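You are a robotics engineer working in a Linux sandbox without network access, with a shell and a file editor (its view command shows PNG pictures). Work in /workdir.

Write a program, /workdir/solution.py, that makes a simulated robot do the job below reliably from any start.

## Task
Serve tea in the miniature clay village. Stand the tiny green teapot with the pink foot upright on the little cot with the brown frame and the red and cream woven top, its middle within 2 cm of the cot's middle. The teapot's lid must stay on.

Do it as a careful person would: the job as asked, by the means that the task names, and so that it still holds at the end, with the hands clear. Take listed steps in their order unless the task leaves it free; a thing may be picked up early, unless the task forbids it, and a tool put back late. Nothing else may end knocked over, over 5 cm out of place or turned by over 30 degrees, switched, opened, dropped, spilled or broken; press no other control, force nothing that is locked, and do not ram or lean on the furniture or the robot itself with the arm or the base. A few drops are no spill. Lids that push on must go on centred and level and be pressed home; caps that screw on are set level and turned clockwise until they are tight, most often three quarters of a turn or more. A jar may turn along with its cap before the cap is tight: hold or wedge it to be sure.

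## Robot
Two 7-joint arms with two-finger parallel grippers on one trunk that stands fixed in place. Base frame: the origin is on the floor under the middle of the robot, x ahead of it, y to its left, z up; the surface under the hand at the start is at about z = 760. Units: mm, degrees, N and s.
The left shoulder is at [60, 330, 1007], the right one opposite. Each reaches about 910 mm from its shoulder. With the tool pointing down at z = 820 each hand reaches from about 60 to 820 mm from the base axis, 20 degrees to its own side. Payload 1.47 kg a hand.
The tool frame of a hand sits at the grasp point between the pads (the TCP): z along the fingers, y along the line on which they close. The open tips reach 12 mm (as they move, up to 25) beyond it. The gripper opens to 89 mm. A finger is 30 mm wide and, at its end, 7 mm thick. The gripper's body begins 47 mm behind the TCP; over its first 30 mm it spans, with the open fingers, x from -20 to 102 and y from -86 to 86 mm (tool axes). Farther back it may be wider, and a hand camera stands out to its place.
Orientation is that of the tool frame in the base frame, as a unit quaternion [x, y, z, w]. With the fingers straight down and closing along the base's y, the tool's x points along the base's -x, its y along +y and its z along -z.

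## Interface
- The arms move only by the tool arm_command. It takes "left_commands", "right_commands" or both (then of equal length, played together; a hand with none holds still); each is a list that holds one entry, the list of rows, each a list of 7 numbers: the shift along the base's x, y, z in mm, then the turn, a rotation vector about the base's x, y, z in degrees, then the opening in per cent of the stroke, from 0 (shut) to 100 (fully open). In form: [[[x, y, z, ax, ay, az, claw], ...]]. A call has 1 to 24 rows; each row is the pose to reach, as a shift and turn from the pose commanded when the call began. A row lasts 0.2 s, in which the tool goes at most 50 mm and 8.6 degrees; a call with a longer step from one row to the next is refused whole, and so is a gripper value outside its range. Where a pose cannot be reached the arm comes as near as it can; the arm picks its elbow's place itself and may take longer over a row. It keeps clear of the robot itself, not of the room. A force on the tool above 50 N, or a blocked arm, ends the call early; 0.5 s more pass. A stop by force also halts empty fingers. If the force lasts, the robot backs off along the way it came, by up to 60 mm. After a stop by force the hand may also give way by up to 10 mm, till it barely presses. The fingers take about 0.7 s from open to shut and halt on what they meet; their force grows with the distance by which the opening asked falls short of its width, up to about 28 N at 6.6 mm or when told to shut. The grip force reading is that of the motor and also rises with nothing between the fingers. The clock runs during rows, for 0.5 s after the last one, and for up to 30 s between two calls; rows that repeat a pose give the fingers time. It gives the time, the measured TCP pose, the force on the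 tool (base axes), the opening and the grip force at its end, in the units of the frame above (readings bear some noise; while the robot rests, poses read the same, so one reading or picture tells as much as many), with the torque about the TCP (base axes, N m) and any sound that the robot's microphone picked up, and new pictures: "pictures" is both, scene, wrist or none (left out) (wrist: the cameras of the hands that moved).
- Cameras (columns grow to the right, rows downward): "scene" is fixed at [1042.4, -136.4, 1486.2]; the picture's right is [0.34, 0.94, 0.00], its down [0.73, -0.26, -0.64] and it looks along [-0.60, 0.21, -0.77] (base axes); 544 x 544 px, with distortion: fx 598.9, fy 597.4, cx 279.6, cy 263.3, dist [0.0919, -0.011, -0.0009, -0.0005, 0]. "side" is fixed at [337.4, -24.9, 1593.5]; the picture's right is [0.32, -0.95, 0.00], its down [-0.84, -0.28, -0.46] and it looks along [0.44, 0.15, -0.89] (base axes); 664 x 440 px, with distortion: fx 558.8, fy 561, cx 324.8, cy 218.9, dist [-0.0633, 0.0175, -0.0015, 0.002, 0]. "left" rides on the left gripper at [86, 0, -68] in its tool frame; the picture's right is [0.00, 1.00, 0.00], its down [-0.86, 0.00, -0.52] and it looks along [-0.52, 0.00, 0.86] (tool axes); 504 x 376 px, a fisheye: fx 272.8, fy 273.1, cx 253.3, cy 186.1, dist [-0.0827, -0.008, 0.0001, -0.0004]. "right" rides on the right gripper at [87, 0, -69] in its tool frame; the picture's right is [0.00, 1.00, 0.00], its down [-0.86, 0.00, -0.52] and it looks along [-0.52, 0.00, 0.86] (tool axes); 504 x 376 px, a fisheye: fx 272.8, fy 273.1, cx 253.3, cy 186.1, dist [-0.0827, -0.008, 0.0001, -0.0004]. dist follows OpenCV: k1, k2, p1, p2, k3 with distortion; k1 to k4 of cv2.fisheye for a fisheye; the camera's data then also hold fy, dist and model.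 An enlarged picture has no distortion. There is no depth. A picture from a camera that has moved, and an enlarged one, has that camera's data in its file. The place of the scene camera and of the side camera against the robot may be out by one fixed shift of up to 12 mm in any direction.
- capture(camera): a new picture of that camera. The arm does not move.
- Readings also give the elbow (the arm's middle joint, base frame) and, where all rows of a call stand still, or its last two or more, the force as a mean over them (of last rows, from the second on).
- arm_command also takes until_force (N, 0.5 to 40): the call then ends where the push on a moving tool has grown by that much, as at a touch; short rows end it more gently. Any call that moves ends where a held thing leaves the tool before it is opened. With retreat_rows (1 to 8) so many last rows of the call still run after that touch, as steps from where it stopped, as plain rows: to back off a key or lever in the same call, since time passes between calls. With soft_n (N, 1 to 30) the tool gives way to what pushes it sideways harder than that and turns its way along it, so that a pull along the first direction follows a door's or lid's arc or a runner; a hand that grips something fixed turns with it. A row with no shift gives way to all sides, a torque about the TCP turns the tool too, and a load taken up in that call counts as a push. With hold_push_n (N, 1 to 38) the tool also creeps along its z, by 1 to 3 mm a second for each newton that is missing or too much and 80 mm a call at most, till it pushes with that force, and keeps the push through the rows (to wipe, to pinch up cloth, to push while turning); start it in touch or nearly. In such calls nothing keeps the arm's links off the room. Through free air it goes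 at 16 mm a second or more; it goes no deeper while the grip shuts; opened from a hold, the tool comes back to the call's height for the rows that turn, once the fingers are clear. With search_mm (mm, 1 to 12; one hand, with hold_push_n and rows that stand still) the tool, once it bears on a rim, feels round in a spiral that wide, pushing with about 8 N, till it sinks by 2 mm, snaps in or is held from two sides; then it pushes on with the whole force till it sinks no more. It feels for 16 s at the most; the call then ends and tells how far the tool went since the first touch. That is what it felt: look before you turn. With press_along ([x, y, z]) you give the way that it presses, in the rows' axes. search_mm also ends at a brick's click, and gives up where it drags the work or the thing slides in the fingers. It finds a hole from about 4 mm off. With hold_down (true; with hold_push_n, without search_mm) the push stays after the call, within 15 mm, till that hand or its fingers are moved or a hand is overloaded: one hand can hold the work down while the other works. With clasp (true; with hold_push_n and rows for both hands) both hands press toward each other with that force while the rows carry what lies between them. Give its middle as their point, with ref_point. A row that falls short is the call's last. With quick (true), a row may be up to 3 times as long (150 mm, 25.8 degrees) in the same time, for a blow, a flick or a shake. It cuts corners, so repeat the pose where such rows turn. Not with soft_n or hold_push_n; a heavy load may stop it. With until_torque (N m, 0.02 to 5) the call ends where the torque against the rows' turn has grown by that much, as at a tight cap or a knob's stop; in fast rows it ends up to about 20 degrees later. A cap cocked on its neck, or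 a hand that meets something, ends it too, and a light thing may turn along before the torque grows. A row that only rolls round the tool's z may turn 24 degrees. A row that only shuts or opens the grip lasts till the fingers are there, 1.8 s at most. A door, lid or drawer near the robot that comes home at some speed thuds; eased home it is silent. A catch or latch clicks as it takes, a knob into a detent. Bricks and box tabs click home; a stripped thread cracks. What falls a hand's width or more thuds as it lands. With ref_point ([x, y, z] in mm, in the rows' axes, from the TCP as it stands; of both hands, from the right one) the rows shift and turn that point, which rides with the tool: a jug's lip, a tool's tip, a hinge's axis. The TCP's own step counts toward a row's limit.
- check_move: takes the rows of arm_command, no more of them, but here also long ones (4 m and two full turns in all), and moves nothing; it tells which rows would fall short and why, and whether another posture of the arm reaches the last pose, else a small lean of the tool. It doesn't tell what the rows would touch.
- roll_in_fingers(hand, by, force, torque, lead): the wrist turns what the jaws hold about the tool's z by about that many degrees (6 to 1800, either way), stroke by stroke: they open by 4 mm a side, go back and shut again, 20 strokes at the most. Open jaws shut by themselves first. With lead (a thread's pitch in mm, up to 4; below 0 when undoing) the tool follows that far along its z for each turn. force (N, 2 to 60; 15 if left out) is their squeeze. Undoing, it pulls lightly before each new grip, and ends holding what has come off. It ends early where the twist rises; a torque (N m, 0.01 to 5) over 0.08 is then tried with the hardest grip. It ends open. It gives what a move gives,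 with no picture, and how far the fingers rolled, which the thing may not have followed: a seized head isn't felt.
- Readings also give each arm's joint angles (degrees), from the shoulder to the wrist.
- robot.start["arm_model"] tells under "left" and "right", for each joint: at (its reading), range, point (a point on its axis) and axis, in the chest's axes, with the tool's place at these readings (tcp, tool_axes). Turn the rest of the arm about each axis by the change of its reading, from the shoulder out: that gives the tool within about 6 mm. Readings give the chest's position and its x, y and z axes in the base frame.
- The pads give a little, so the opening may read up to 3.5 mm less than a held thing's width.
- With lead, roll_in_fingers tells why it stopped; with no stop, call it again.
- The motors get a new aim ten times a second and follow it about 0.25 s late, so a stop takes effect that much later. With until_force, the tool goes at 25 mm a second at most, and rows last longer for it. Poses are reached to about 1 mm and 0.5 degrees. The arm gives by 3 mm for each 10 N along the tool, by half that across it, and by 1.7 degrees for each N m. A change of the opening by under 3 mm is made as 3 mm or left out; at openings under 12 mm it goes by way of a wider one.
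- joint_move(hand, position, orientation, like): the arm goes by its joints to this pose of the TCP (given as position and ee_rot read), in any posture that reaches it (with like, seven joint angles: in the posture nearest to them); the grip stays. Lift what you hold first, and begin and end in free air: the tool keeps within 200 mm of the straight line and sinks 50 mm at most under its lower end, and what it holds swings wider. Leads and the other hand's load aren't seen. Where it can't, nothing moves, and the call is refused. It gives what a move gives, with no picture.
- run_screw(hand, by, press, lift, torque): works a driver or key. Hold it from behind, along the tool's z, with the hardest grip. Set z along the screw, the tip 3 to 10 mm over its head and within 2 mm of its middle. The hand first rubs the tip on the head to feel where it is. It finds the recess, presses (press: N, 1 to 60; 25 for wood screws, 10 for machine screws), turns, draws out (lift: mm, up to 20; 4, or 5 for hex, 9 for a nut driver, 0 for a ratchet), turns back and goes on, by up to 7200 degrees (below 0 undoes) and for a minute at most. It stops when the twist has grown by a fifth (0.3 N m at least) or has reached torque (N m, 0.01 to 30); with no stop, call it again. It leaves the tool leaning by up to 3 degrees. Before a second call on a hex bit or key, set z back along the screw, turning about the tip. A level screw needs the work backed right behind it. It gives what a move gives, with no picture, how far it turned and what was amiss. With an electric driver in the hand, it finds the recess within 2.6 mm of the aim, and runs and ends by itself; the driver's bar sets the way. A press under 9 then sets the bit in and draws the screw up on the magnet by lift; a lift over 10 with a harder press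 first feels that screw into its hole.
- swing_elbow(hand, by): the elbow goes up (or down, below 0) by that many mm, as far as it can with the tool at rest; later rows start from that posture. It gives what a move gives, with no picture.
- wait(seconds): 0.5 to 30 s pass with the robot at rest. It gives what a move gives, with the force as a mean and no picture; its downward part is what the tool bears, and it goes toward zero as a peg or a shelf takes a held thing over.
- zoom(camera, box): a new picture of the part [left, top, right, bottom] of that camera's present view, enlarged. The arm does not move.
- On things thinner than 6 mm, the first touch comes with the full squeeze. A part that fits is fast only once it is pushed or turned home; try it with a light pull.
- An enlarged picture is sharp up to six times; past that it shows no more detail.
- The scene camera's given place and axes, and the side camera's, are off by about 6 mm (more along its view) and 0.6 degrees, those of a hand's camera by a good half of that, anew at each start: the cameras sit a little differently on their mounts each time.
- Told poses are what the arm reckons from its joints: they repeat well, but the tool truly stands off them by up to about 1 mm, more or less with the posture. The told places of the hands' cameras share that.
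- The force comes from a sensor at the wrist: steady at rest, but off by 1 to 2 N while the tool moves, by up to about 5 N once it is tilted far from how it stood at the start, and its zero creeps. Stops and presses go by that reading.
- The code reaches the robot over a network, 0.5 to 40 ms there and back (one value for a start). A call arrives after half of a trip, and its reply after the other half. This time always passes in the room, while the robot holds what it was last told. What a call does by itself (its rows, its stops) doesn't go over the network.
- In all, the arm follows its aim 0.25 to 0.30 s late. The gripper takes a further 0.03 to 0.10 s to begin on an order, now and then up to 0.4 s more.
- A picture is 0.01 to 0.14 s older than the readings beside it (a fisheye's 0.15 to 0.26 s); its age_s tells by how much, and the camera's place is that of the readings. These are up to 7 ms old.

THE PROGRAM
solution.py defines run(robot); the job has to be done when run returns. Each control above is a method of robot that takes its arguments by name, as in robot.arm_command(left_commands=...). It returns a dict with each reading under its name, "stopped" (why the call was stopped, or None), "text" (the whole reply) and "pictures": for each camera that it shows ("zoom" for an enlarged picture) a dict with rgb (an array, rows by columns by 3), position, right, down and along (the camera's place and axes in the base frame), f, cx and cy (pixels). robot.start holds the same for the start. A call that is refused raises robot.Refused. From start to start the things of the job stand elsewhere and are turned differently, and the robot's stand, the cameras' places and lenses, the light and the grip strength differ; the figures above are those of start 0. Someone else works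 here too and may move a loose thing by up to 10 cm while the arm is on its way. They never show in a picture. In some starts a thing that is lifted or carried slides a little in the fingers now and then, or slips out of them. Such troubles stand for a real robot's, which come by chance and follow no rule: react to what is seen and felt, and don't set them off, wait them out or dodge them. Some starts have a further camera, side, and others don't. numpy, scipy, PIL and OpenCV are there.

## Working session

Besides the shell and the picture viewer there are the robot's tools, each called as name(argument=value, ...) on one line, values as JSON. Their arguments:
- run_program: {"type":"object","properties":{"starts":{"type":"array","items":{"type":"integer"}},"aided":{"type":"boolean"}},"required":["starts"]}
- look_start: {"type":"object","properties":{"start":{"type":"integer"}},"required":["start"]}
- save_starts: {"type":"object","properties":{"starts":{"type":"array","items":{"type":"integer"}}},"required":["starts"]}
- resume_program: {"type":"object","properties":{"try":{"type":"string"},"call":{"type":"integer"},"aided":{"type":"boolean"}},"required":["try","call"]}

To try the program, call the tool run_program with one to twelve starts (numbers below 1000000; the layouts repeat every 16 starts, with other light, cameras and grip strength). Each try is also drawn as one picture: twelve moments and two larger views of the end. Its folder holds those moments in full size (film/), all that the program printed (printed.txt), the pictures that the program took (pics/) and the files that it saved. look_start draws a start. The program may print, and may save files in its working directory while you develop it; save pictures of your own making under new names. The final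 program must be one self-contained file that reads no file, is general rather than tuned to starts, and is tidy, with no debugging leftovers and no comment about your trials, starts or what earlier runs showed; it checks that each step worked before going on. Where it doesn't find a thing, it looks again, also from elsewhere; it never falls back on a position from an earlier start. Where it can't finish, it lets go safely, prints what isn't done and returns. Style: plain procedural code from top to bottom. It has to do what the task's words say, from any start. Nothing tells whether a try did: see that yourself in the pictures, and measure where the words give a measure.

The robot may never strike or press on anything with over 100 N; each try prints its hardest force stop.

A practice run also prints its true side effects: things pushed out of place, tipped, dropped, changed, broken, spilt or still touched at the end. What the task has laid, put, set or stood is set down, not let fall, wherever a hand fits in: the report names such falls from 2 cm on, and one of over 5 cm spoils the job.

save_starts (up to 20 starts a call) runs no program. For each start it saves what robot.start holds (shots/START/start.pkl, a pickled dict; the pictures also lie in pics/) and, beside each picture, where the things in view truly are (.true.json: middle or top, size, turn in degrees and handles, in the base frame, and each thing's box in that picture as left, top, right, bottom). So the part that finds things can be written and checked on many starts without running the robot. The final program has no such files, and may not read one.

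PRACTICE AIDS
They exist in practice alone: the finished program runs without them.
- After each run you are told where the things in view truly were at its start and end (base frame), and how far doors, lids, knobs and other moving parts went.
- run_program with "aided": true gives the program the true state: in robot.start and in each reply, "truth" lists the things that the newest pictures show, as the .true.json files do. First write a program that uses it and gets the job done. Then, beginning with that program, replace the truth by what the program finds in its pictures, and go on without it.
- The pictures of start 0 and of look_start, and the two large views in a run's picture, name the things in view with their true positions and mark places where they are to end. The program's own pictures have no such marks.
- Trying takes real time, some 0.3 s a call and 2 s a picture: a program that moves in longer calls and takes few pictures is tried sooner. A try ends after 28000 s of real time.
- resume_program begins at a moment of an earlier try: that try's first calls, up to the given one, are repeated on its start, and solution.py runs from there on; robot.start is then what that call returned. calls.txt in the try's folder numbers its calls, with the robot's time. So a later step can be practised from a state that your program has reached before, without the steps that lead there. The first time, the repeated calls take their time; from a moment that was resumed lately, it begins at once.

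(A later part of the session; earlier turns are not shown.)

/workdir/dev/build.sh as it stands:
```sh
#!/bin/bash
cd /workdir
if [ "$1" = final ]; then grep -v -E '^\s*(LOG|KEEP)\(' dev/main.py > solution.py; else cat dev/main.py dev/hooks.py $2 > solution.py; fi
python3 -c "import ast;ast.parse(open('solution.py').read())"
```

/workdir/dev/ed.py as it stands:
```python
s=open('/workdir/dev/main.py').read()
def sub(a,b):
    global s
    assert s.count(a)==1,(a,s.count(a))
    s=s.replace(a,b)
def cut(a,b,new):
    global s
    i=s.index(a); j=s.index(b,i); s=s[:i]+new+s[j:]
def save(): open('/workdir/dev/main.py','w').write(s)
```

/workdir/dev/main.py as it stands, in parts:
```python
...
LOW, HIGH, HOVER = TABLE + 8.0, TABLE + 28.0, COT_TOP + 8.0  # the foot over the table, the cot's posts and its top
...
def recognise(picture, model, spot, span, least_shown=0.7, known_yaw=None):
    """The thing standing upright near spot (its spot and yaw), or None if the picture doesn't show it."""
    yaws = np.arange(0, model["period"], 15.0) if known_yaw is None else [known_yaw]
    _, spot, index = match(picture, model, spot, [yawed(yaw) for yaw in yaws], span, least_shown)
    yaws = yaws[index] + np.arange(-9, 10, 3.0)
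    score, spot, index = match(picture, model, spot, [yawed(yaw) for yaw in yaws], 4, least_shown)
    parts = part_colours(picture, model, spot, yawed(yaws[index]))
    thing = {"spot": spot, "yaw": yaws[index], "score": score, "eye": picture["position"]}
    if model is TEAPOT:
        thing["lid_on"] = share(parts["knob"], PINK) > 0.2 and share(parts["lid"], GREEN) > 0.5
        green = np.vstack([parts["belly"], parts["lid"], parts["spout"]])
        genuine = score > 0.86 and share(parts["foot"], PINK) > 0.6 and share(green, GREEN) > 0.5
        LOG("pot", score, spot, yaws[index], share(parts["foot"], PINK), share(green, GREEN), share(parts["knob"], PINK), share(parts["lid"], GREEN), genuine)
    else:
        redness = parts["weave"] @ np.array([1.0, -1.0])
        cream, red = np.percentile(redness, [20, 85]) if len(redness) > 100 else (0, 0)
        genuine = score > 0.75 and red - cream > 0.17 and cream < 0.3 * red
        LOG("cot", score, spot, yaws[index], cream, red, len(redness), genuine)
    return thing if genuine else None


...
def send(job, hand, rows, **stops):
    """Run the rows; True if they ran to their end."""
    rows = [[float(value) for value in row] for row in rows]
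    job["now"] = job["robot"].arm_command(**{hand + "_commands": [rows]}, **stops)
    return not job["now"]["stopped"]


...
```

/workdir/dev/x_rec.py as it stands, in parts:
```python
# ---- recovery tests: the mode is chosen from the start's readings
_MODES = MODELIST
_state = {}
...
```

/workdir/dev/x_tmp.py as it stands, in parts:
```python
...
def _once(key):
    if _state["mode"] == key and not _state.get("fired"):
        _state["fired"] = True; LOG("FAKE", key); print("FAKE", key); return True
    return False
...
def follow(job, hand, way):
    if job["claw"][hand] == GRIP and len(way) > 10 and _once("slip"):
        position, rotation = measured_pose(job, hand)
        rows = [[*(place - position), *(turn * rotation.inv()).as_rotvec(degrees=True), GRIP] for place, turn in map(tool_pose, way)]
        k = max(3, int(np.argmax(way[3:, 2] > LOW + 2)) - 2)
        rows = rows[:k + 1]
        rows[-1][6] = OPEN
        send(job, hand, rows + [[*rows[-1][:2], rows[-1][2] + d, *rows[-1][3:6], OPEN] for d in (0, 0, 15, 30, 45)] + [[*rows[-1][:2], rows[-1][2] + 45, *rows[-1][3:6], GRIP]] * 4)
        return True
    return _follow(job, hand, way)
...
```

run_program(starts=[0,7,5,10,4,6,3,12,1,11])

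```text
start 0: the program ran to its end; ended at 129 s after 113 calls; force stops 0; side effects: none; picture: runs/022_start0/film.png
truly, at the start (base frame, mm): clay teapot middle [804.0, -18.0, 771.0], turned -86.0 degrees; clay cot top [680.0, 161.0, 775.0], turned -90.0 degrees; clay charpai cot middle [680.0, 161.0, 770.0], turned -90.0 degrees; orange clay figurine middle [762.0, -133.0, 779.0], turned -90.0 degrees; clay ox middle [789.0, -127.0, 787.0], turned -90.0 degrees; clay teacup with pressed-on saucer middle [762.0, -254.0, 769.0], turned -78.0 degrees
truly, at the end (base frame, mm): clay teapot middle [683.0, 158.0, 787.0], turned -95.0 degrees; clay cot top [680.0, 161.0, 775.0], turned -90.0 degrees; clay teapot lid middle [683.0, 161.0, 801.0], turned -95.0 degrees; clay charpai cot middle [680.0, 161.0, 770.0], turned -90.0 degrees; pea of soft clay middle [842.0, 236.0, 772.0]; blue clay figurine middle [885.0, 34.0, 782.0], turned -90.0 degrees; clay doll middle [894.0, 17.0, 784.0], turned -90.0 degrees; pink clay figurine middle [912.0, 100.0, 783.0], turned -90.0 degrees; soft clay ball middle [874.0, 260.0, 779.0]; white work tile middle [825.0, 310.0, 763.0], turned -90.0 degrees; pea of soft clay middle [843.0, 301.0, 771.0]; orange clay figurine middle [762.0, -133.0, 779.0], turned -90.0 degrees; clay ox middle [789.0, -127.0, 787.0], turned -90.0 degrees; clay rose middle [931.0, 67.0, 776.0], turned -90.0 degrees; clay watermelon half middle [833.0, -126.0, 800.0], turned -90.0 degrees; yellow clay bench middle [943.0, 59.0, 783.0], turned -90.0 degrees
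truly, parts that move: clay house door turns from 0 (shut) to 100 (open) degrees: 38 at the start, 38 to 38 on the way, 38 at the end
FAKE off_centre
The teapot stands on the cot with its lid on.

start 7: the program ran to its end; ended at 140 s after 137 calls; force stops 0; side effects: none; picture: runs/022_start7/film.png
truly, at the start (base frame, mm): clay teapot middle [804.0, -18.0, 771.0], turned -86.0 degrees; clay cot top [492.0, 50.0, 775.0], turned -90.0 degrees; clay charpai cot middle [492.0, 50.0, 770.0], turned -90.0 degrees; orange clay figurine middle [762.0, -133.0, 779.0], turned -90.0 degrees
truly, at the end (base frame, mm): clay teapot middle [493.0, 46.0, 787.0], turned -105.0 degrees; clay cot top [492.0, 50.0, 775.0], turned -90.0 degrees; clay teapot lid middle [494.0, 49.0, 801.0], turned -105.0 degrees; clay charpai cot middle [492.0, 50.0, 770.0], turned -90.0 degrees; orange clay figurine middle [762.0, -133.0, 779.0], turned -90.0 degrees; clay ox middle [789.0, -127.0, 787.0], turned -90.0 degrees; white work tile middle [825.0, 310.0, 763.0], turned -90.0 degrees; pea of soft clay middle [842.0, 236.0, 772.0]; pea of soft clay middle [843.0, 301.0, 771.0]; clay watermelon half middle [833.0, -126.0, 800.0], turned -90.0 degrees; clay watermelon half middle [830.0, -136.0, 800.0], turned -90.0 degrees; pea of soft clay middle [829.0, 384.0, 772.0]; clay watermelon middle [834.0, -148.0, 804.0], turned -90.0 degrees; soft clay ball middle [874.0, 260.0, 779.0]; clay strawberry middle [848.0, -129.0, 801.0], turned -90.0 degrees; clay teacup with pressed-on saucer middle [762.0, -254.0, 769.0], turned -78.0 degrees
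truly, parts that move: clay house door turns from 0 (shut) to 100 (open) degrees: 38 at the start, 38 to 38 on the way, 38 at the end
FAKE off_centre
The teapot stands on the cot with its lid on.

start 5: the program ran to its end; ended at 73 s after 56 calls; force stops 0; side effects: none; picture: runs/022_start5/film.png
truly, at the start (base frame, mm): clay teapot middle [804.0, -18.0, 771.0], turned -86.0 degrees; clay cot top [680.0, 20.0, 775.0], turned -90.0 degrees; clay charpai cot middle [680.0, 20.0, 770.0], turned -90.0 degrees; pea of soft clay middle [842.0, 236.0, 772.0]; white work tile middle [825.0, 310.0, 763.0], turned -90.0 degrees; clay teapot lid middle [803.0, -16.0, 786.0], turned -86.0 degrees; soft clay ball middle [874.0, 260.0, 779.0]; soft clay ball middle [890.0, 310.0, 778.0]; blue clay figurine middle [885.0, 34.0, 782.0], turned -90.0 degrees; pink clay figurine middle [912.0, 100.0, 783.0], turned -90.0 degrees; soft clay slab middle [875.0, 365.0, 771.0]; clay doll middle [894.0, 17.0, 784.0], turned -90.0 degrees; orange clay figurine middle [762.0, -133.0, 779.0], turned -90.0 degrees; acrylic roller middle [835.0, 450.0, 772.0], turned 0.0 degrees; clay ox middle [789.0, -127.0, 787.0], turned -90.0 degrees; clay rose middle [931.0, 67.0, 776.0], turned -90.0 degrees
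truly, at the end (base frame, mm): clay teapot middle [680.0, 21.0, 787.0], turned -94.0 degrees; clay cot top [680.0, 20.0, 775.0], turned -90.0 degrees; clay teapot lid middle [680.0, 23.0, 801.0], turned -91.0 degrees; clay charpai cot middle [680.0, 20.0, 770.0], turned -90.0 degrees; blue clay figurine middle [885.0, 34.0, 782.0], turned -90.0 degrees; orange clay figurine middle [762.0, -133.0, 779.0], turned -90.0 degrees; clay doll middle [894.0, 17.0, 784.0], turned -90.0 degrees; clay ox middle [789.0, -127.0, 787.0], turned -90.0 degrees; pea of soft clay middle [842.0, 236.0, 772.0]; pink clay figurine middle [912.0, 100.0, 783.0], turned -90.0 degrees; clay watermelon half middle [833.0, -126.0, 800.0], turned -90.0 degrees; clay watermelon half middle [830.0, -136.0, 800.0], turned -90.0 degrees; clay strawberry middle [848.0, -129.0, 801.0], turned -90.0 degrees; clay watermelon middle [834.0, -148.0, 804.0], turned -90.0 degrees; clay fruit cart middle [846.0, -139.0, 780.0], turned -90.0 degrees; clay orange middle [859.0, -128.0, 803.0], turned -90.0 degrees
truly, parts that move: clay house door turns from 0 (shut) to 100 (open) degrees: 38 at the start, 38 to 38 on the way, 38 at the end
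FAKE tilt_fwd
The teapot stands on the cot with its lid on.

start 10: the program ran to its end; ended at 75 s after 59 calls; force stops 0; side effects: none; picture: runs/022_start10/film.png
truly, at the start (base frame, mm): clay teapot middle [854.0, -68.0, 771.0], turned -86.0 degrees; clay cot top [730.0, 143.0, 775.0], turned -90.0 degrees; clay charpai cot middle [730.0, 143.0, 770.0], turned -90.0 degrees
truly, at the end (base frame, mm): clay teapot middle [729.0, 138.0, 787.0], turned -92.0 degrees; clay cot top [729.0, 143.0, 775.0], turned -90.0 degrees; clay teapot lid middle [729.0, 139.0, 801.0], turned -89.0 degrees; clay charpai cot middle [729.0, 143.0, 770.0], turned -90.0 degrees; pea of soft clay middle [892.0, 186.0, 772.0]; white work tile middle [875.0, 260.0, 763.0], turned -90.0 degrees; soft clay ball middle [924.0, 210.0, 779.0]; pea of soft clay middle [893.0, 251.0, 771.0]; blue clay figurine middle [935.0, -16.0, 782.0], turned -90.0 degrees; pink clay figurine middle [962.0, 50.0, 783.0], turned -90.0 degrees; clay doll middle [943.0, -33.0, 784.0], turned -90.0 degrees; soft clay ball middle [940.0, 260.0, 778.0]; clay rose middle [981.0, 17.0, 776.0], turned -90.0 degrees; pea of soft clay middle [879.0, 334.0, 772.0]; orange clay figurine middle [812.0, -183.0, 779.0], turned -90.0 degrees; yellow clay bench middle [993.0, 9.0, 783.0], turned -90.0 degrees
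truly, parts that move: clay house door turns from 0 (shut) to 100 (open) degrees: 38 at the start, 38 to 38 on the way, 38 at the end
FAKE tilt_fwd
The teapot stands on the cot with its lid on.

start 4: the program ran to its end; ended at 75 s after 56 calls; force stops 0; side effects: none; picture: runs/022_start4/film.png
truly, at the start (base frame, mm): clay teapot middle [804.0, -18.0, 771.0], turned -86.0 degrees; clay cot top [680.0, -7.0, 775.0], turned -90.0 degrees; clay charpai cot middle [680.0, -7.0, 770.0], turned -90.0 degrees; orange clay figurine middle [762.0, -133.0, 779.0], turned -90.0 degrees; clay teacup with pressed-on saucer middle [762.0, -254.0, 769.0], turned -78.0 degrees; pea of soft clay middle [842.0, 236.0, 772.0]; white work tile middle [825.0, 310.0, 763.0], turned -90.0 degrees; clay teacup with pressed-on saucer middle [765.0, -286.0, 769.0], turned -128.0 degrees; small wooden tray middle [765.0, -285.0, 764.0], turned -90.0 degrees; clay teacup with pressed-on saucer middle [762.0, -318.0, 770.0], turned -70.0 degrees; clay teapot lid middle [803.0, -16.0, 786.0], turned -86.0 degrees; pea of soft clay middle [843.0, 301.0, 771.0]; clay ox middle [789.0, -127.0, 787.0], turned -90.0 degrees
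truly, at the end (base frame, mm): clay teapot middle [683.0, -10.0, 787.0], turned -90.0 degrees; clay cot top [680.0, -7.0, 775.0], turned -90.0 degrees; clay teapot lid middle [682.0, -7.0, 801.0], turned -89.0 degrees; clay charpai cot middle [680.0, -7.0, 770.0], turned -90.0 degrees; orange clay figurine middle [762.0, -133.0, 779.0], turned -90.0 degrees; clay ox middle [789.0, -127.0, 787.0], turned -90.0 degrees; blue clay figurine middle [885.0, 34.0, 782.0], turned -90.0 degrees; clay watermelon half middle [833.0, -126.0, 800.0], turned -90.0 degrees; clay doll middle [894.0, 17.0, 784.0], turned -90.0 degrees; clay watermelon half middle [830.0, -136.0, 800.0], turned -90.0 degrees; clay strawberry middle [848.0, -129.0, 801.0], turned -90.0 degrees; clay watermelon middle [834.0, -148.0, 804.0], turned -90.0 degrees; clay fruit cart middle [846.0, -139.0, 780.0], turned -90.0 degrees; clay orange middle [859.0, -128.0, 803.0], turned -90.0 degrees; clay apple middle [855.0, -137.0, 802.0], turned -90.0 degrees; pink clay figurine middle [912.0, 100.0, 783.0], turned -90.0 degrees
truly, parts that move: clay house door turns from 0 (shut) to 100 (open) degrees: 38 at the start, 38 to 38 on the way, 38 at the end
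FAKE tilt_back
The teapot stands on the cot with its lid on.

start 6: the program ran to its end; ended at 98 s after 97 calls; force stops 0; side effects: none; picture: runs/022_start6/film.png
truly, at the start (base frame, mm): clay teapot middle [804.0, 32.0, 771.0], turned -86.0 degrees; clay cot top [680.0, 294.0, 775.0], turned -90.0 degrees; orange clay figurine middle [762.0, -83.0, 779.0], turned -90.0 degrees; clay charpai cot middle [680.0, 294.0, 770.0], turned -90.0 degrees; clay ox middle [789.0, -77.0, 787.0], turned -90.0 degrees; clay teacup with pressed-on saucer middle [762.0, -204.0, 769.0], turned -78.0 degrees; clay teacup with pressed-on saucer middle [765.0, -236.0, 769.0], turned -128.0 degrees; small wooden tray middle [765.0, -235.0, 764.0], turned -90.0 degrees; clay teacup with pressed-on saucer middle [762.0, -268.0, 770.0], turned -70.0 degrees; clay watermelon half middle [830.0, -86.0, 800.0], turned -90.0 degrees; clay watermelon half middle [833.0, -76.0, 800.0], turned -90.0 degrees; clay watermelon middle [834.0, -98.0, 804.0], turned -90.0 degrees; clay teapot lid middle [803.0, 34.0, 786.0], turned -86.0 degrees; clay strawberry middle [848.0, -79.0, 801.0], turned -90.0 degrees; clay fruit cart middle [846.0, -89.0, 780.0], turned -90.0 degrees; clay apple middle [855.0, -87.0, 802.0], turned -90.0 degrees
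truly, at the end (base frame, mm): clay teapot middle [683.0, 290.0, 787.0], turned -72.0 degrees; clay cot top [680.0, 294.0, 775.0], turned -90.0 degrees; clay teapot lid middle [682.0, 293.0, 801.0], turned -71.0 degrees; clay charpai cot middle [680.0, 294.0, 770.0], turned -90.0 degrees; white work tile middle [825.0, 360.0, 763.0], turned -90.0 degrees; pea of soft clay middle [843.0, 351.0, 771.0]; pea of soft clay middle [842.0, 286.0, 772.0]; pea of soft clay middle [829.0, 434.0, 772.0]; soft clay ball middle [874.0, 310.0, 779.0]; soft clay ball middle [890.0, 360.0, 778.0]; soft clay slab middle [875.0, 415.0, 771.0]; acrylic roller middle [835.0, 500.0, 772.0], turned 0.0 degrees; large ball stylus middle [821.0, 552.0, 764.0], turned -2.0 degrees; clay teacup with pressed-on saucer middle [762.0, -268.0, 770.0], turned -70.0 degrees; clay teacup with pressed-on saucer middle [762.0, -204.0, 769.0], turned -78.0 degrees; clay teacup with pressed-on saucer middle [765.0, -236.0, 769.0], turned -128.0 degrees
truly, parts that move: clay house door turns from 0 (shut) to 100 (open) degrees: 38 at the start, 38 to 38 on the way, 38 at the end
FAKE tilt_back
The teapot stands on the cot with its lid on.

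start 3: the program ran to its end; ended at 68 s after 56 calls; force stops 0; side effects: none; picture: runs/022_start3/film.png
truly, at the start (base frame, mm): clay teapot middle [804.0, 32.0, 771.0], turned -86.0 degrees; clay cot top [680.0, 24.0, 775.0], turned -90.0 degrees; clay charpai cot middle [680.0, 24.0, 770.0], turned -90.0 degrees; orange clay figurine middle [762.0, -83.0, 779.0], turned -90.0 degrees; clay teacup with pressed-on saucer middle [762.0, -204.0, 769.0], turned -78.0 degrees; clay teacup with pressed-on saucer middle [765.0, -236.0, 769.0], turned -128.0 degrees; small wooden tray middle [765.0, -235.0, 764.0], turned -90.0 degrees; clay teacup with pressed-on saucer middle [762.0, -268.0, 770.0], turned -70.0 degrees; pea of soft clay middle [842.0, 286.0, 772.0]; clay teapot lid middle [803.0, 34.0, 786.0], turned -86.0 degrees; clay ox middle [789.0, -77.0, 787.0], turned -90.0 degrees; white work tile middle [825.0, 360.0, 763.0], turned -90.0 degrees
truly, at the end (base frame, mm): clay teapot middle [681.0, 22.0, 787.0], turned -94.0 degrees; clay cot top [680.0, 24.0, 775.0], turned -90.0 degrees; clay teapot lid middle [681.0, 24.0, 801.0], turned -94.0 degrees; clay charpai cot middle [680.0, 24.0, 770.0], turned -90.0 degrees; orange clay figurine middle [762.0, -83.0, 779.0], turned -90.0 degrees; clay ox middle [789.0, -77.0, 787.0], turned -90.0 degrees; clay watermelon half middle [833.0, -76.0, 800.0], turned -90.0 degrees; blue clay figurine middle [885.0, 84.0, 782.0], turned -90.0 degrees; clay watermelon half middle [830.0, -86.0, 800.0], turned -90.0 degrees; clay doll middle [894.0, 67.0, 784.0], turned -90.0 degrees; clay strawberry middle [848.0, -79.0, 801.0], turned -90.0 degrees; clay watermelon middle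 [834.0, -98.0, 804.0], turned -90.0 degrees; clay fruit cart middle [846.0, -89.0, 780.0], turned -90.0 degrees; clay orange middle [859.0, -78.0, 803.0], turned -90.0 degrees; clay apple middle [855.0, -87.0, 802.0], turned -90.0 degrees; clay house door middle [900.0, -3.0, 773.0], turned to 38.0 degrees (shut 0.0, open 100.0)
truly, parts that move: clay house door turns from 0 (shut) to 100 (open) degrees: 38 at the start, 38 to 38 on the way, 38 at the end
FAKE cot_late
The teapot stands on the cot with its lid on.

start 12: the program ran to its end; ended at 71 s after 57 calls; force stops 0; side effects: none; picture: runs/022_start12/film.png
truly, at the start (base frame, mm): clay teapot middle [754.0, -68.0, 771.0], turned -86.0 degrees; clay cot top [630.0, 82.0, 775.0], turned -90.0 degrees; clay charpai cot middle [630.0, 82.0, 770.0], turned -90.0 degrees; white work tile middle [775.0, 260.0, 763.0], turned -90.0 degrees; pea of soft clay middle [792.0, 186.0, 772.0]; pea of soft clay middle [779.0, 334.0, 772.0]; soft clay ball middle [824.0, 211.0, 779.0]; orange clay figurine middle [712.0, -183.0, 779.0], turned -90.0 degrees; soft clay ball middle [840.0, 260.0, 778.0]; acrylic roller middle [785.0, 400.0, 772.0], turned 0.0 degrees; soft clay slab middle [825.0, 315.0, 771.0]; clay ox middle [739.0, -177.0, 787.0], turned -90.0 degrees; clay teacup with pressed-on saucer middle [712.0, -304.0, 769.0], turned -78.0 degrees; clay teapot lid middle [753.0, -66.0, 786.0], turned -86.0 degrees; large ball stylus middle [771.0, 452.0, 764.0], turned -2.0 degrees; clay teacup with pressed-on saucer middle [715.0, -336.0, 769.0], turned -128.0 degrees
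truly, at the end (base frame, mm): clay teapot middle [631.0, 80.0, 787.0], turned -74.0 degrees; clay cot top [630.0, 82.0, 775.0], turned -90.0 degrees; clay teapot lid middle [630.0, 82.0, 801.0], turned -74.0 degrees; clay charpai cot middle [630.0, 82.0, 770.0], turned -90.0 degrees; pea of soft clay middle [792.0, 186.0, 772.0]; white work tile middle [775.0, 260.0, 763.0], turned -90.0 degrees; pea of soft clay middle [793.0, 251.0, 771.0]; soft clay ball middle [824.0, 211.0, 779.0]; orange clay figurine middle [712.0, -183.0, 779.0], turned -90.0 degrees; pink clay figurine middle [862.0, 50.0, 783.0], turned -90.0 degrees; blue clay figurine middle [835.0, -16.0, 782.0], turned -90.0 degrees; soft clay ball middle [840.0, 260.0, 778.0]; pea of soft clay middle [779.0, 334.0, 772.0]; clay teacup with pressed-on saucer middle [712.0, -304.0, 769.0], turned -78.0 degrees; clay ox middle [739.0, -177.0, 787.0], turned -90.0 degrees; clay doll middle [843.0, -33.0, 784.0], turned -90.0 degrees
truly, parts that move: clay house door turns from 0 (shut) to 100 (open) degrees: 38 at the start, 38 to 38 on the way, 38 at the end; fern frond turns from 0 (shut) to 30 (open) degrees: -0.1 at the start, -0.1 to -0.1 on the way, -0.1 at the end
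FAKE cot_late
The teapot stands on the cot with its lid on.

start 1: the program ran to its end; ended at 146 s after 120 calls; force stops 0; side effects: none; picture: runs/022_start1/film.png
truly, at the start (base frame, mm): clay teapot middle [804.0, -18.0, 771.0], turned -86.0 degrees; clay cot top [680.0, -107.0, 775.0], turned -90.0 degrees; clay charpai cot middle [680.0, -107.0, 770.0], turned -90.0 degrees; clay teacup with pressed-on saucer middle [762.0, -254.0, 769.0], turned -78.0 degrees; clay teacup with pressed-on saucer middle [765.0, -286.0, 769.0], turned -128.0 degrees; clay teacup with pressed-on saucer middle [762.0, -318.0, 770.0], turned -70.0 degrees; small wooden tray middle [765.0, -285.0, 764.0], turned -90.0 degrees; orange clay figurine middle [762.0, -133.0, 779.0], turned -90.0 degrees; clay plate middle [757.0, -418.0, 769.0], turned -90.0 degrees; clay ox middle [789.0, -127.0, 787.0], turned -90.0 degrees; clay plate middle [757.0, -452.0, 769.0], turned -90.0 degrees; clay cooking stove middle [793.0, -412.0, 774.0], turned -82.0 degrees; clay watermelon middle [834.0, -148.0, 804.0], turned -90.0 degrees; clay watermelon half middle [830.0, -136.0, 800.0], turned -90.0 degrees; clay watermelon half middle [833.0, -126.0, 800.0], turned -90.0 degrees
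truly, at the end (base frame, mm): clay teapot middle [680.0, -108.0, 787.0], turned -72.0 degrees; clay cot top [680.0, -107.0, 775.0], turned -90.0 degrees; clay teapot lid middle [679.0, -106.0, 801.0], turned -72.0 degrees; clay charpai cot middle [680.0, -107.0, 770.0], turned -90.0 degrees; orange clay figurine middle [762.0, -133.0, 779.0], turned -90.0 degrees; clay ox middle [789.0, -127.0, 787.0], turned -90.0 degrees; clay watermelon half middle [833.0, -126.0, 800.0], turned -90.0 degrees; clay watermelon half middle [830.0, -136.0, 800.0], turned -90.0 degrees; clay watermelon middle [834.0, -148.0, 804.0], turned -90.0 degrees; clay strawberry middle [848.0, -129.0, 801.0], turned -90.0 degrees; clay fruit cart middle [846.0, -139.0, 780.0], turned -90.0 degrees; clay orange middle [859.0, -128.0, 803.0], turned -90.0 degrees; clay apple middle [855.0, -137.0, 802.0], turned -90.0 degrees; clay teacup with pressed-on saucer middle [762.0, -254.0, 769.0], turned -78.0 degrees; clay balloon seller figurine middle [894.0, -138.0, 807.0], turned -90.0 degrees; blue clay figurine middle [885.0, 34.0, 782.0], turned -90.0 degrees
truly, parts that move: clay house door turns from 0 (shut) to 100 (open) degrees: 38 at the start, 38 to 38 on the way, 38 at the end
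FAKE cot_late_near
The teapot stands on the cot with its lid on.

start 11: the program ran to its end; ended at 83 s after 79 calls; force stops 0; side effects: none; picture: runs/022_start11/film.png
truly, at the start (base frame, mm): clay teapot middle [804.0, 32.0, 771.0], turned -86.0 degrees; clay cot top [572.0, 100.0, 775.0], turned -90.0 degrees; clay charpai cot middle [572.0, 100.0, 770.0], turned -90.0 degrees; clay teapot lid middle [803.0, 34.0, 786.0], turned -86.0 degrees; white work tile middle [825.0, 360.0, 763.0], turned -90.0 degrees; orange clay figurine middle [762.0, -83.0, 779.0], turned -90.0 degrees
truly, at the end (base frame, mm): clay teapot middle [572.0, 97.0, 787.0], turned -89.0 degrees; clay cot top [572.0, 100.0, 775.0], turned -90.0 degrees; clay teapot lid middle [572.0, 99.0, 801.0], turned -89.0 degrees; clay charpai cot middle [572.0, 100.0, 770.0], turned -90.0 degrees; clay teacup with pressed-on saucer middle [762.0, -268.0, 770.0], turned -70.0 degrees; clay teacup with pressed-on saucer middle [762.0, -204.0, 769.0], turned -78.0 degrees; clay teacup with pressed-on saucer middle [765.0, -236.0, 769.0], turned -128.0 degrees; small wooden tray middle [765.0, -235.0, 764.0], turned -90.0 degrees; orange clay figurine middle [762.0, -83.0, 779.0], turned -90.0 degrees; clay plate middle [757.0, -368.0, 769.0], turned -90.0 degrees; clay ox middle [789.0, -77.0, 787.0], turned -90.0 degrees; pea of soft clay middle [842.0, 286.0, 772.0]; blue clay figurine middle [885.0, 84.0, 782.0], turned -90.0 degrees; clay plate middle [757.0, -402.0, 769.0], turned -90.0 degrees; clay cooking stove middle [793.0, -362.0, 774.0], turned -82.0 degrees; clay doll middle [894.0, 67.0, 784.0], turned -90.0 degrees
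truly, parts that move: clay house door turns from 0 (shut) to 100 (open) degrees: 38 at the start, 38 to 38 on the way, 38 at the end
FAKE cot_late_near
The teapot stands on the cot with its lid on.
```

```bash
cd /workdir && for s in 0 5 10 4 6 1 11; do echo "=== $s"; sed -n '/FAKE/,$p' runs/022_start$s/log.txt | grep -v -E 'capture|shift|joint_move|zoom|cot .*False' | sed -E 's/ J \[.*elb [0-9]+//; s/arm_command //; s/ F \[[^]]*\]//' | cut -c1-95 | head -42; done
```

```text
=== 0
FAKE off_centre
carry [8, 8, 8, 8, 8, 8, 8, 8, 8, 8, 8, 10, 22, 28, 28, 28, 25, 23, 25, 27, 28, 28]
#37 left 48.60 [804.1,-17.1,768.2,-63.7,48.1] w 18.10  
#38 left 53.60 [683.2,175.1,788.2,-59.2,47.7] w 18.10  
#39 left 57.50 [683.4,175.2,774.7,-59.1,47.8] w 18.10  stopped in row 17 (left hand): the force
#40 left 58.80 [683.5,175.3,774.7,-59.1,47.8] w 18.10  stopped in row 4 (left hand): the force 
#41 left 60.70 [683.3,175.4,774.4,-59.1,47.8] w 37.70  
#42 left 62.90 [683.0,175.6,819.5,-59.2,47.7] w 37.70  
#43 left 64.70 [659.9,214.4,884.9,-58.9,48.1] w 37.70  
pot 0.94 [684.1,175.4,775.3] 276.00 0.90 0.87 0.79 0.87 True
cot 0.95 [681.5,159.4,760.0] 90.00 -0.03 0.33 1309 True
served 16.19
#46 left 67.40 [559.9,230.0,985.1,-35.0,65.8] w 37.70  
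pot 0.94 [692.8,172.1,760.0] 276.00 0.94 0.86 0.72 0.88 True
pot 0.72 [700.7,170.4,760.0] 267.00 0.54 0.48 0.00 0.27 False
cot 0.93 [682.4,161.0,760.0] 90.00 -0.04 0.37 950 True
served 15.12
plan 1.15 right 83.97 44 0.00 27.27
#73 right 97.10 [680.5,126.6,894.7,84.1,44.0] w 37.40  
pot 0.93 [683.5,177.2,775.3] 279.00 0.89 0.88 0.81 0.91 True
#76 right 99.30 [682.1,162.3,817.8,84.6,43.9] w 37.40  
pot 0.94 [683.5,177.2,775.3] 279.00 0.90 0.91 0.85 0.93 True
#79 right 101.20 [683.5,176.6,803.2,83.5,44.0] w 37.40  
pot 0.94 [683.6,177.6,775.3] 279.00 0.90 0.91 0.88 0.94 True
#82 right 103.30 [683.2,178.6,775.3,83.5,44.1] w 37.40  
pot 0.94 [683.6,177.6,775.3] 279.00 0.89 0.90 0.79 0.90 True
#85 right 104.80 [683.8,177.5,775.4,84.6,43.8] w 37.40  
#86 right 107.00 [683.9,177.6,775.2,84.7,43.9] w 18.10  
cot 0.76 [1058.2,406.0,760.0] 90.00 -0.00 0.23 1269 True
cot 0.78 [859.8,374.1,760.0] 129.00 -0.02 0.17 1183 True
carry [28, 28, 26, 23, 23, 23, 23, 23, 23]
#103 right 116.10 [684.1,177.0,788.5,84.8,44.0] w 18.10  
#104 right 118.50 [682.3,161.1,783.4,71.3,43.9] w 18.10  
held 0.93 [0.0,-0.8,0.0] 194.33 0.00
cot 0.91 [682.7,161.8,760.0] 90.00 -0.01 0.22 543 True
#107 right 121.70 [682.7,161.2,775.1,71.3,43.9] w 18.10  stopped in row 11 (right hand): the fo
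#108 right 123.00 [682.8,161.2,775.1,71.3,43.9] w 18.10  stopped in row 4 (right hand): the for
#109 right 125.40 [682.4,161.1,774.9,71.2,43.8] w 37.70  
#110 right 127.50 [682.8,161.2,819.8,71.2,43.8] w 37.70  
#111 right 129.30 [667.7,119.0,885.1,71.0,43.8] w 37.70  
pot 0.92 [683.3,160.1,775.3] 264.00 0.90 0.87 0.86 0.92 True
cot 0.93 [681.1,160.9,760.0] 90.00 -0.04 0.29 1357 True
=== 5
FAKE tilt_fwd
#37 left 49.40 [802.8,-16.0,773.9,-67.3,48.4] w 18.00  
#38 left 52.40 [800.6,-15.9,773.9,-67.1,34.6] w 18.00  
cot 0.94 [682.6,19.2,760.0] 90.00 -0.05 0.33 1724 True
carry [8, 8, 8, 8, 8, 8]
#41 left 55.50 [759.9,-3.2,768.9,-68.8,34.7] w 18.00  
cot 0.95 [682.6,18.9,760.0] 90.00 -0.05 0.32 1751 True
carry [8, 14, 26, 28, 28, 26, 23, 23, 23]
#44 left 59.40 [682.3,18.3,783.0,-71.4,34.4] w 18.00  
held 0.89 [2.1,0.4,0.0] 340.11 15.00
cot 0.90 [680.8,19.1,760.0] 90.00 -0.02 0.27 526 True
carry [23, 23, 23, 23, 23, 23, 23, 23, 23, 23]
#47 left 62.40 [680.4,21.4,783.8,-71.4,50.0] w 18.00  
held 0.89 [-0.0,-0.4,0.0] 340.11 0.00
cot 0.90 [680.3,18.1,760.0] 90.00 -0.02 0.26 477 True
#50 left 65.50 [680.3,21.7,775.4,-71.3,49.9] w 18.00  stopped in row 11 (left hand): the force 
#51 left 66.80 [680.2,21.6,775.4,-71.4,49.9] w 18.00  stopped in row 4 (left hand): the force o
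#52 left 68.70 [680.2,21.6,775.3,-71.3,49.9] w 37.20  
#53 left 70.90 [680.0,21.5,820.4,-71.4,49.9] w 37.20  
#54 left 72.60 [665.6,64.1,885.2,-71.3,49.9] w 37.20  
pot 0.93 [679.0,22.0,775.3] 264.00 0.90 0.82 0.67 0.86 True
cot 0.93 [679.3,18.7,760.0] 90.00 -0.03 0.34 1246 True
served 3.37
=== 10
FAKE tilt_fwd
#37 right 48.00 [853.7,-65.4,773.8,54.5,48.3] w 18.10  
#38 right 50.60 [851.2,-66.2,773.9,54.5,37.1] w 18.10  
cot 0.97 [730.5,141.6,760.0] 90.00 -0.04 0.35 1951 True
carry [8, 10, 8, 8, 8, 8, 8, 8]
#41 right 54.20 [820.8,-14.1,767.7,57.1,37.0] w 18.10  
cot 0.97 [729.7,141.7,760.0] 90.00 -0.04 0.35 1962 True
carry [8, 8, 8, 8, 8, 8, 8, 8]
#44 right 57.90 [790.8,37.6,769.2,59.8,37.0] w 18.10  
cot 0.96 [730.4,141.3,760.0] 90.00 -0.04 0.35 1949 True
carry [8, 8, 8, 8, 8, 8]
#47 right 61.10 [770.4,72.4,767.7,61.3,37.0] w 18.10  
cot 0.96 [730.3,141.5,760.0] 90.00 -0.04 0.35 1939 True
carry [8, 14, 26, 28, 28, 26, 23, 23, 23]
#50 right 65.00 [730.5,141.2,783.3,65.2,37.1] w 18.10  
held 0.90 [1.6,-0.4,0.0] 208.51 9.00
cot 0.93 [732.1,143.4,760.0] 90.00 -0.02 0.25 553 True
#53 right 67.80 [731.4,141.4,777.1,65.2,37.1] w 18.10  stopped in row 9 (right hand): the force
#54 right 69.10 [730.4,141.7,777.1,65.2,37.1] w 18.10  stopped in row 4 (right hand): the force
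#55 right 71.10 [730.9,141.5,777.0,65.6,37.0] w 37.70  
#56 right 73.20 [730.8,141.2,822.0,65.5,37.1] w 37.70  
#57 right 75.00 [711.7,100.5,885.2,65.4,37.4] w 37.70  
pot 0.92 [730.2,138.8,775.3] 267.00 0.91 0.88 0.79 0.91 True
cot 0.93 [730.4,142.3,760.0] 90.00 -0.05 0.34 1312 True
served 3.43
=== 4
FAKE tilt_back
#37 left 50.80 [803.3,-16.8,773.8,-67.2,48.0] w 17.90  
#38 left 53.70 [803.9,-16.9,774.1,-66.5,63.1] w 17.90  
cot 0.95 [680.7,-9.7,760.0] 90.00 -0.05 0.31 1811 True
carry [8, 8, 8, 8, 8, 8]
#41 left 57.00 [760.0,-14.4,767.7,-67.6,63.1] w 17.90  
cot 0.95 [680.5,-9.7,760.0] 90.00 -0.05 0.31 1801 True
carry [8, 14, 26, 28, 28, 26, 23, 23, 23]
#44 left 60.80 [680.1,-10.4,783.3,-71.0,63.2] w 17.90  
held 0.90 [-2.1,-0.4,0.0] 349.55 -18.00
cot 0.89 [680.7,-7.9,760.0] 90.00 -0.03 0.30 395 True
carry [23, 23, 23, 23, 23, 23, 23, 23, 23, 23, 23, 23]
#47 left 64.10 [682.4,-9.1,783.1,-71.0,45.2] w 17.90  
held 0.91 [0.4,-0.8,0.0] 339.55 0.00
cot 0.90 [679.9,-8.1,760.0] 90.00 -0.02 0.24 549 True
#50 left 67.40 [683.1,-9.2,774.8,-71.0,45.2] w 17.90  stopped in row 12 (left hand): the force 
#51 left 68.70 [682.7,-8.7,774.4,-71.0,45.2] w 17.90  stopped in row 4 (left hand): the force o
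#52 left 70.90 [682.4,-8.7,774.3,-71.0,45.2] w 37.10  
#53 left 73.00 [682.0,-9.3,819.4,-70.6,45.4] w 37.10  
#54 left 74.70 [667.5,33.4,884.8,-70.6,45.4] w 37.10  
pot 0.93 [683.0,-7.2,775.3] 270.00 0.88 0.85 0.80 0.88 True
cot 0.94 [680.9,-6.2,760.0] 90.00 -0.03 0.35 1276 True
served 2.27
=== 6
FAKE tilt_back
#40 left 51.10 [803.0,33.8,773.9,-66.6,43.8] w 18.00  
#41 left 54.00 [803.3,34.7,775.1,-67.6,58.6] w 18.00  
cot 0.95 [682.6,293.2,760.0] 90.00 -0.03 0.16 1220 True
carry [8, 8, 8, 8, 8, 8, 8, 8]
#44 left 57.50 [777.7,89.2,767.1,-63.5,58.5] w 18.00  
cot 0.95 [682.8,294.4,760.0] 90.00 -0.03 0.16 1218 True
carry [8, 8, 8, 8, 8, 8, 8, 8]
#47 left 61.10 [752.5,142.9,768.4,-59.0,58.6] w 18.00  
cot 0.79 [869.4,-131.3,760.0] 120.00 0.02 0.40 886 True
cot 0.79 [870.3,-131.9,760.0] 120.00 0.02 0.40 881 True
carry [28, 28, 28, 28, 28, 28, 28, 28]
#64 left 70.00 [752.4,142.9,787.3,-59.0,58.6] w 18.00  
#65 left 72.10 [727.5,197.4,788.5,-55.6,58.8] w 18.00  
cot 0.95 [682.5,292.5,760.0] 90.00 -0.03 0.16 966 True
carry [8, 8, 8, 8, 8]
#68 left 75.10 [716.7,220.7,767.8,-54.2,58.7] w 18.00  
carry [8, 15, 27, 28, 28, 26, 23, 23, 23]
#85 left 84.90 [682.2,292.4,783.3,-48.6,58.6] w 18.00  
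held 0.86 [-0.4,0.0,0.0] 293.56 -12.00
cot 0.89 [681.4,292.6,760.0] 87.00 -0.03 0.33 324 True
carry [23, 23, 23, 23, 23, 23, 23, 23, 23]
#88 left 87.80 [681.6,292.0,783.3,-48.1,46.3] w 18.00  
held 0.90 [0.8,-0.0,0.0] 333.56 -3.00
cot 0.92 [681.4,293.7,760.0] 90.00 -0.02 0.27 275 True
#91 left 91.00 [681.7,291.6,774.9,-48.2,46.3] w 18.00  stopped in row 11 (left hand): the force
#92 left 92.30 [681.9,291.5,774.9,-48.2,46.3] w 18.00  stopped in row 4 (left hand): the force 
#93 left 94.00 [681.9,291.5,774.7,-48.2,46.3] w 37.20  
#94 left 96.20 [681.9,292.3,820.3,-47.7,46.3] w 37.20  
#95 left 98.00 [650.6,325.8,884.7,-47.6,46.3] w 37.20  
pot 0.93 [680.7,291.2,775.3] 288.00 0.91 0.86 0.89 0.87 True
cot 0.95 [679.1,293.0,760.0] 90.00 -0.03 0.40 1204 True
served 2.43
=== 1
FAKE cot_late_near
carry [8, 8, 8, 8, 8, 19, 28, 28, 28, 23, 23, 23, 23]
#43 left 58.20 [656.2,-130.8,783.0,-70.6,48.0] w 18.20  
held 0.92 [0.0,0.4,0.0] 343.07 0.00
cot 0.89 [688.8,-115.2,760.0] 93.00 -0.05 0.40 1748 True
cot 0.81 [842.5,-137.9,760.0] -6.00 0.01 0.29 2033 True
carry [28, 28, 28, 28, 28, 28, 28, 28, 28, 28, 28, 28, 28, 28, 28, 28, 28, 28, 28, 28, 28, 28]
#62 left 66.90 [656.7,-130.7,788.6,-70.6,48.0] w 18.20  
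#63 left 71.80 [654.6,6.6,787.4,-31.9,47.9] w 18.20  
#64 left 77.20 [654.3,6.1,763.2,-31.9,47.9] w 18.20  
#65 left 79.20 [654.6,5.9,759.8,-31.9,47.9] w 18.20  stopped in row 7 (left hand): the force on
#66 left 80.40 [654.6,5.8,759.8,-31.9,47.9] w 18.20  stopped in row 3 (left hand): the force on
#67 left 83.00 [654.3,5.9,759.5,-31.9,47.8] w 37.30  
#68 left 85.20 [654.4,6.7,804.8,-31.9,47.8] w 37.30  
#69 left 87.30 [654.9,6.3,880.5,-31.8,48.1] w 37.30  
#70 left 90.10 [560.0,230.2,984.5,-35.1,65.8] w 37.30  
pot 0.98 [652.3,7.0,760.0] 312.00 0.96 0.90 0.77 0.92 True
cot 0.95 [678.9,-106.0,760.0] 90.00 -0.05 0.28 1566 True
served 116.15
plan 0.24 left -46.60 44 0.00 192.64
#91 left 116.50 [618.5,43.4,880.5,-47.0,44.1] w 37.30  
pot 0.95 [653.1,6.7,760.0] 312.00 0.87 0.87 0.85 0.90 True
#94 left 118.70 [642.4,17.0,801.1,-46.7,43.8] w 37.30  
pot 0.96 [653.7,6.1,760.0] 312.00 0.86 0.89 0.86 0.92 True
#97 left 120.60 [653.4,6.8,788.2,-46.3,44.0] w 37.30  
pot 0.95 [654.0,5.8,760.0] 312.00 0.87 0.88 0.87 0.91 True
#100 left 122.90 [654.3,6.0,760.2,-46.9,44.0] w 37.30  
pot 0.95 [654.3,6.1,760.0] 312.00 0.88 0.86 0.83 0.87 True
#103 left 124.30 [654.3,6.0,760.2,-46.3,44.0] w 37.30  
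#104 left 126.30 [654.2,5.9,760.3,-46.2,44.1] w 17.50  
cot 0.95 [678.9,-106.3,760.0] 90.00 -0.05 0.37 1947 True
carry [8, 8, 8, 8, 8, 8]
#107 left 129.30 [654.3,5.9,768.0,-46.4,44.0] w 17.50  
#108 left 131.10 [662.1,-28.1,768.1,-54.0,44.0] w 17.50  
cot 0.94 [678.8,-106.4,760.0] 90.00 -0.06 0.35 1999 True
carry [8, 10, 18, 28, 28, 28, 28, 23, 23, 23, 23]
#111 left 135.40 [678.2,-106.6,782.7,-70.6,44.0] w 17.50  
held 0.91 [0.4,0.4,0.0] 358.24 0.00
cot 0.87 [680.6,-106.7,760.0] 90.00 -0.03 0.25 492 True
#114 left 138.50 [678.8,-106.4,775.7,-70.6,44.0] w 17.50  stopped in row 11 (left hand): the fo
#115 left 139.80 [678.9,-106.3,775.7,-70.6,44.0] w 17.50  stopped in row 4 (left hand): the for
#116 left 142.00 [678.5,-106.1,776.1,-71.1,44.0] w 37.30  
=== 11
FAKE cot_late_near
carry [8, 8, 8, 18, 28, 28, 28, 24, 23, 23, 23]
#52 left 63.40 [551.4,75.4,783.2,-72.7,44.0] w 18.00  
held 0.93 [0.8,-0.0,0.0] 339.37 0.00
cot 0.91 [564.9,87.8,760.0] 90.00 -0.04 0.42 1763 True
carry [27, 23, 23, 23]
#65 left 69.30 [551.5,75.1,788.0,-72.7,44.0] w 18.00  
#66 left 70.70 [564.6,88.2,783.2,-70.5,44.3] w 18.00  
held 0.91 [0.4,0.4,0.0] 339.37 0.00
cot 0.80 [571.9,99.6,760.0] 90.00 -0.04 0.24 220 True
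carry [25, 23, 23, 23]
#69 left 72.20 [564.7,89.0,785.4,-70.5,44.3] w 18.00  
#70 left 73.50 [571.8,99.0,783.0,-69.1,44.0] w 18.00  
held 0.91 [0.0,0.0,0.0] 339.37 0.00
cot 0.89 [572.4,100.6,760.0] 90.00 -0.03 0.22 496 True
#73 left 76.50 [571.9,99.8,774.6,-69.1,44.0] w 18.00  stopped in row 10 (left hand): the force 
#74 left 77.60 [571.8,99.8,774.6,-69.1,44.0] w 18.00  stopped in row 3 (left hand): the force o
#75 left 79.50 [571.8,99.8,774.5,-69.1,44.0] w 37.70  
#76 left 81.70 [571.3,99.5,819.3,-69.1,44.0] w 37.70  
#77 left 83.40 [555.2,141.5,885.6,-69.2,43.7] w 37.70  
pot 0.93 [571.3,100.8,775.3] 273.00 0.90 0.86 0.80 0.90 True
cot 0.94 [571.5,101.3,760.0] 90.00 -0.04 0.32 1270 True
served 0.57
```

```bash
cd /workdir/dev && python3 - <<'EOF'
from ed import *
sub('red - cream > 0.17','red - cream > 0.13')
save()
s=open('x_rec.py').read()
s=s.replace('len(way) > 10 and _once("slip")','len(way) > 5 and _once("slip")')
s=s.replace('k = max(3, int(np.argmax(way[3:, 2] > LOW + 2)) - 2)','k = 3')
open('x_rec.py','w').write(s)
EOF
sed 's/MODELIST/["slip","slip","unseen","slip","slip"]/' x_rec.py > x_tmp.py && ./build.sh dev dev/x_tmp.py
```

```text
(no output)
```

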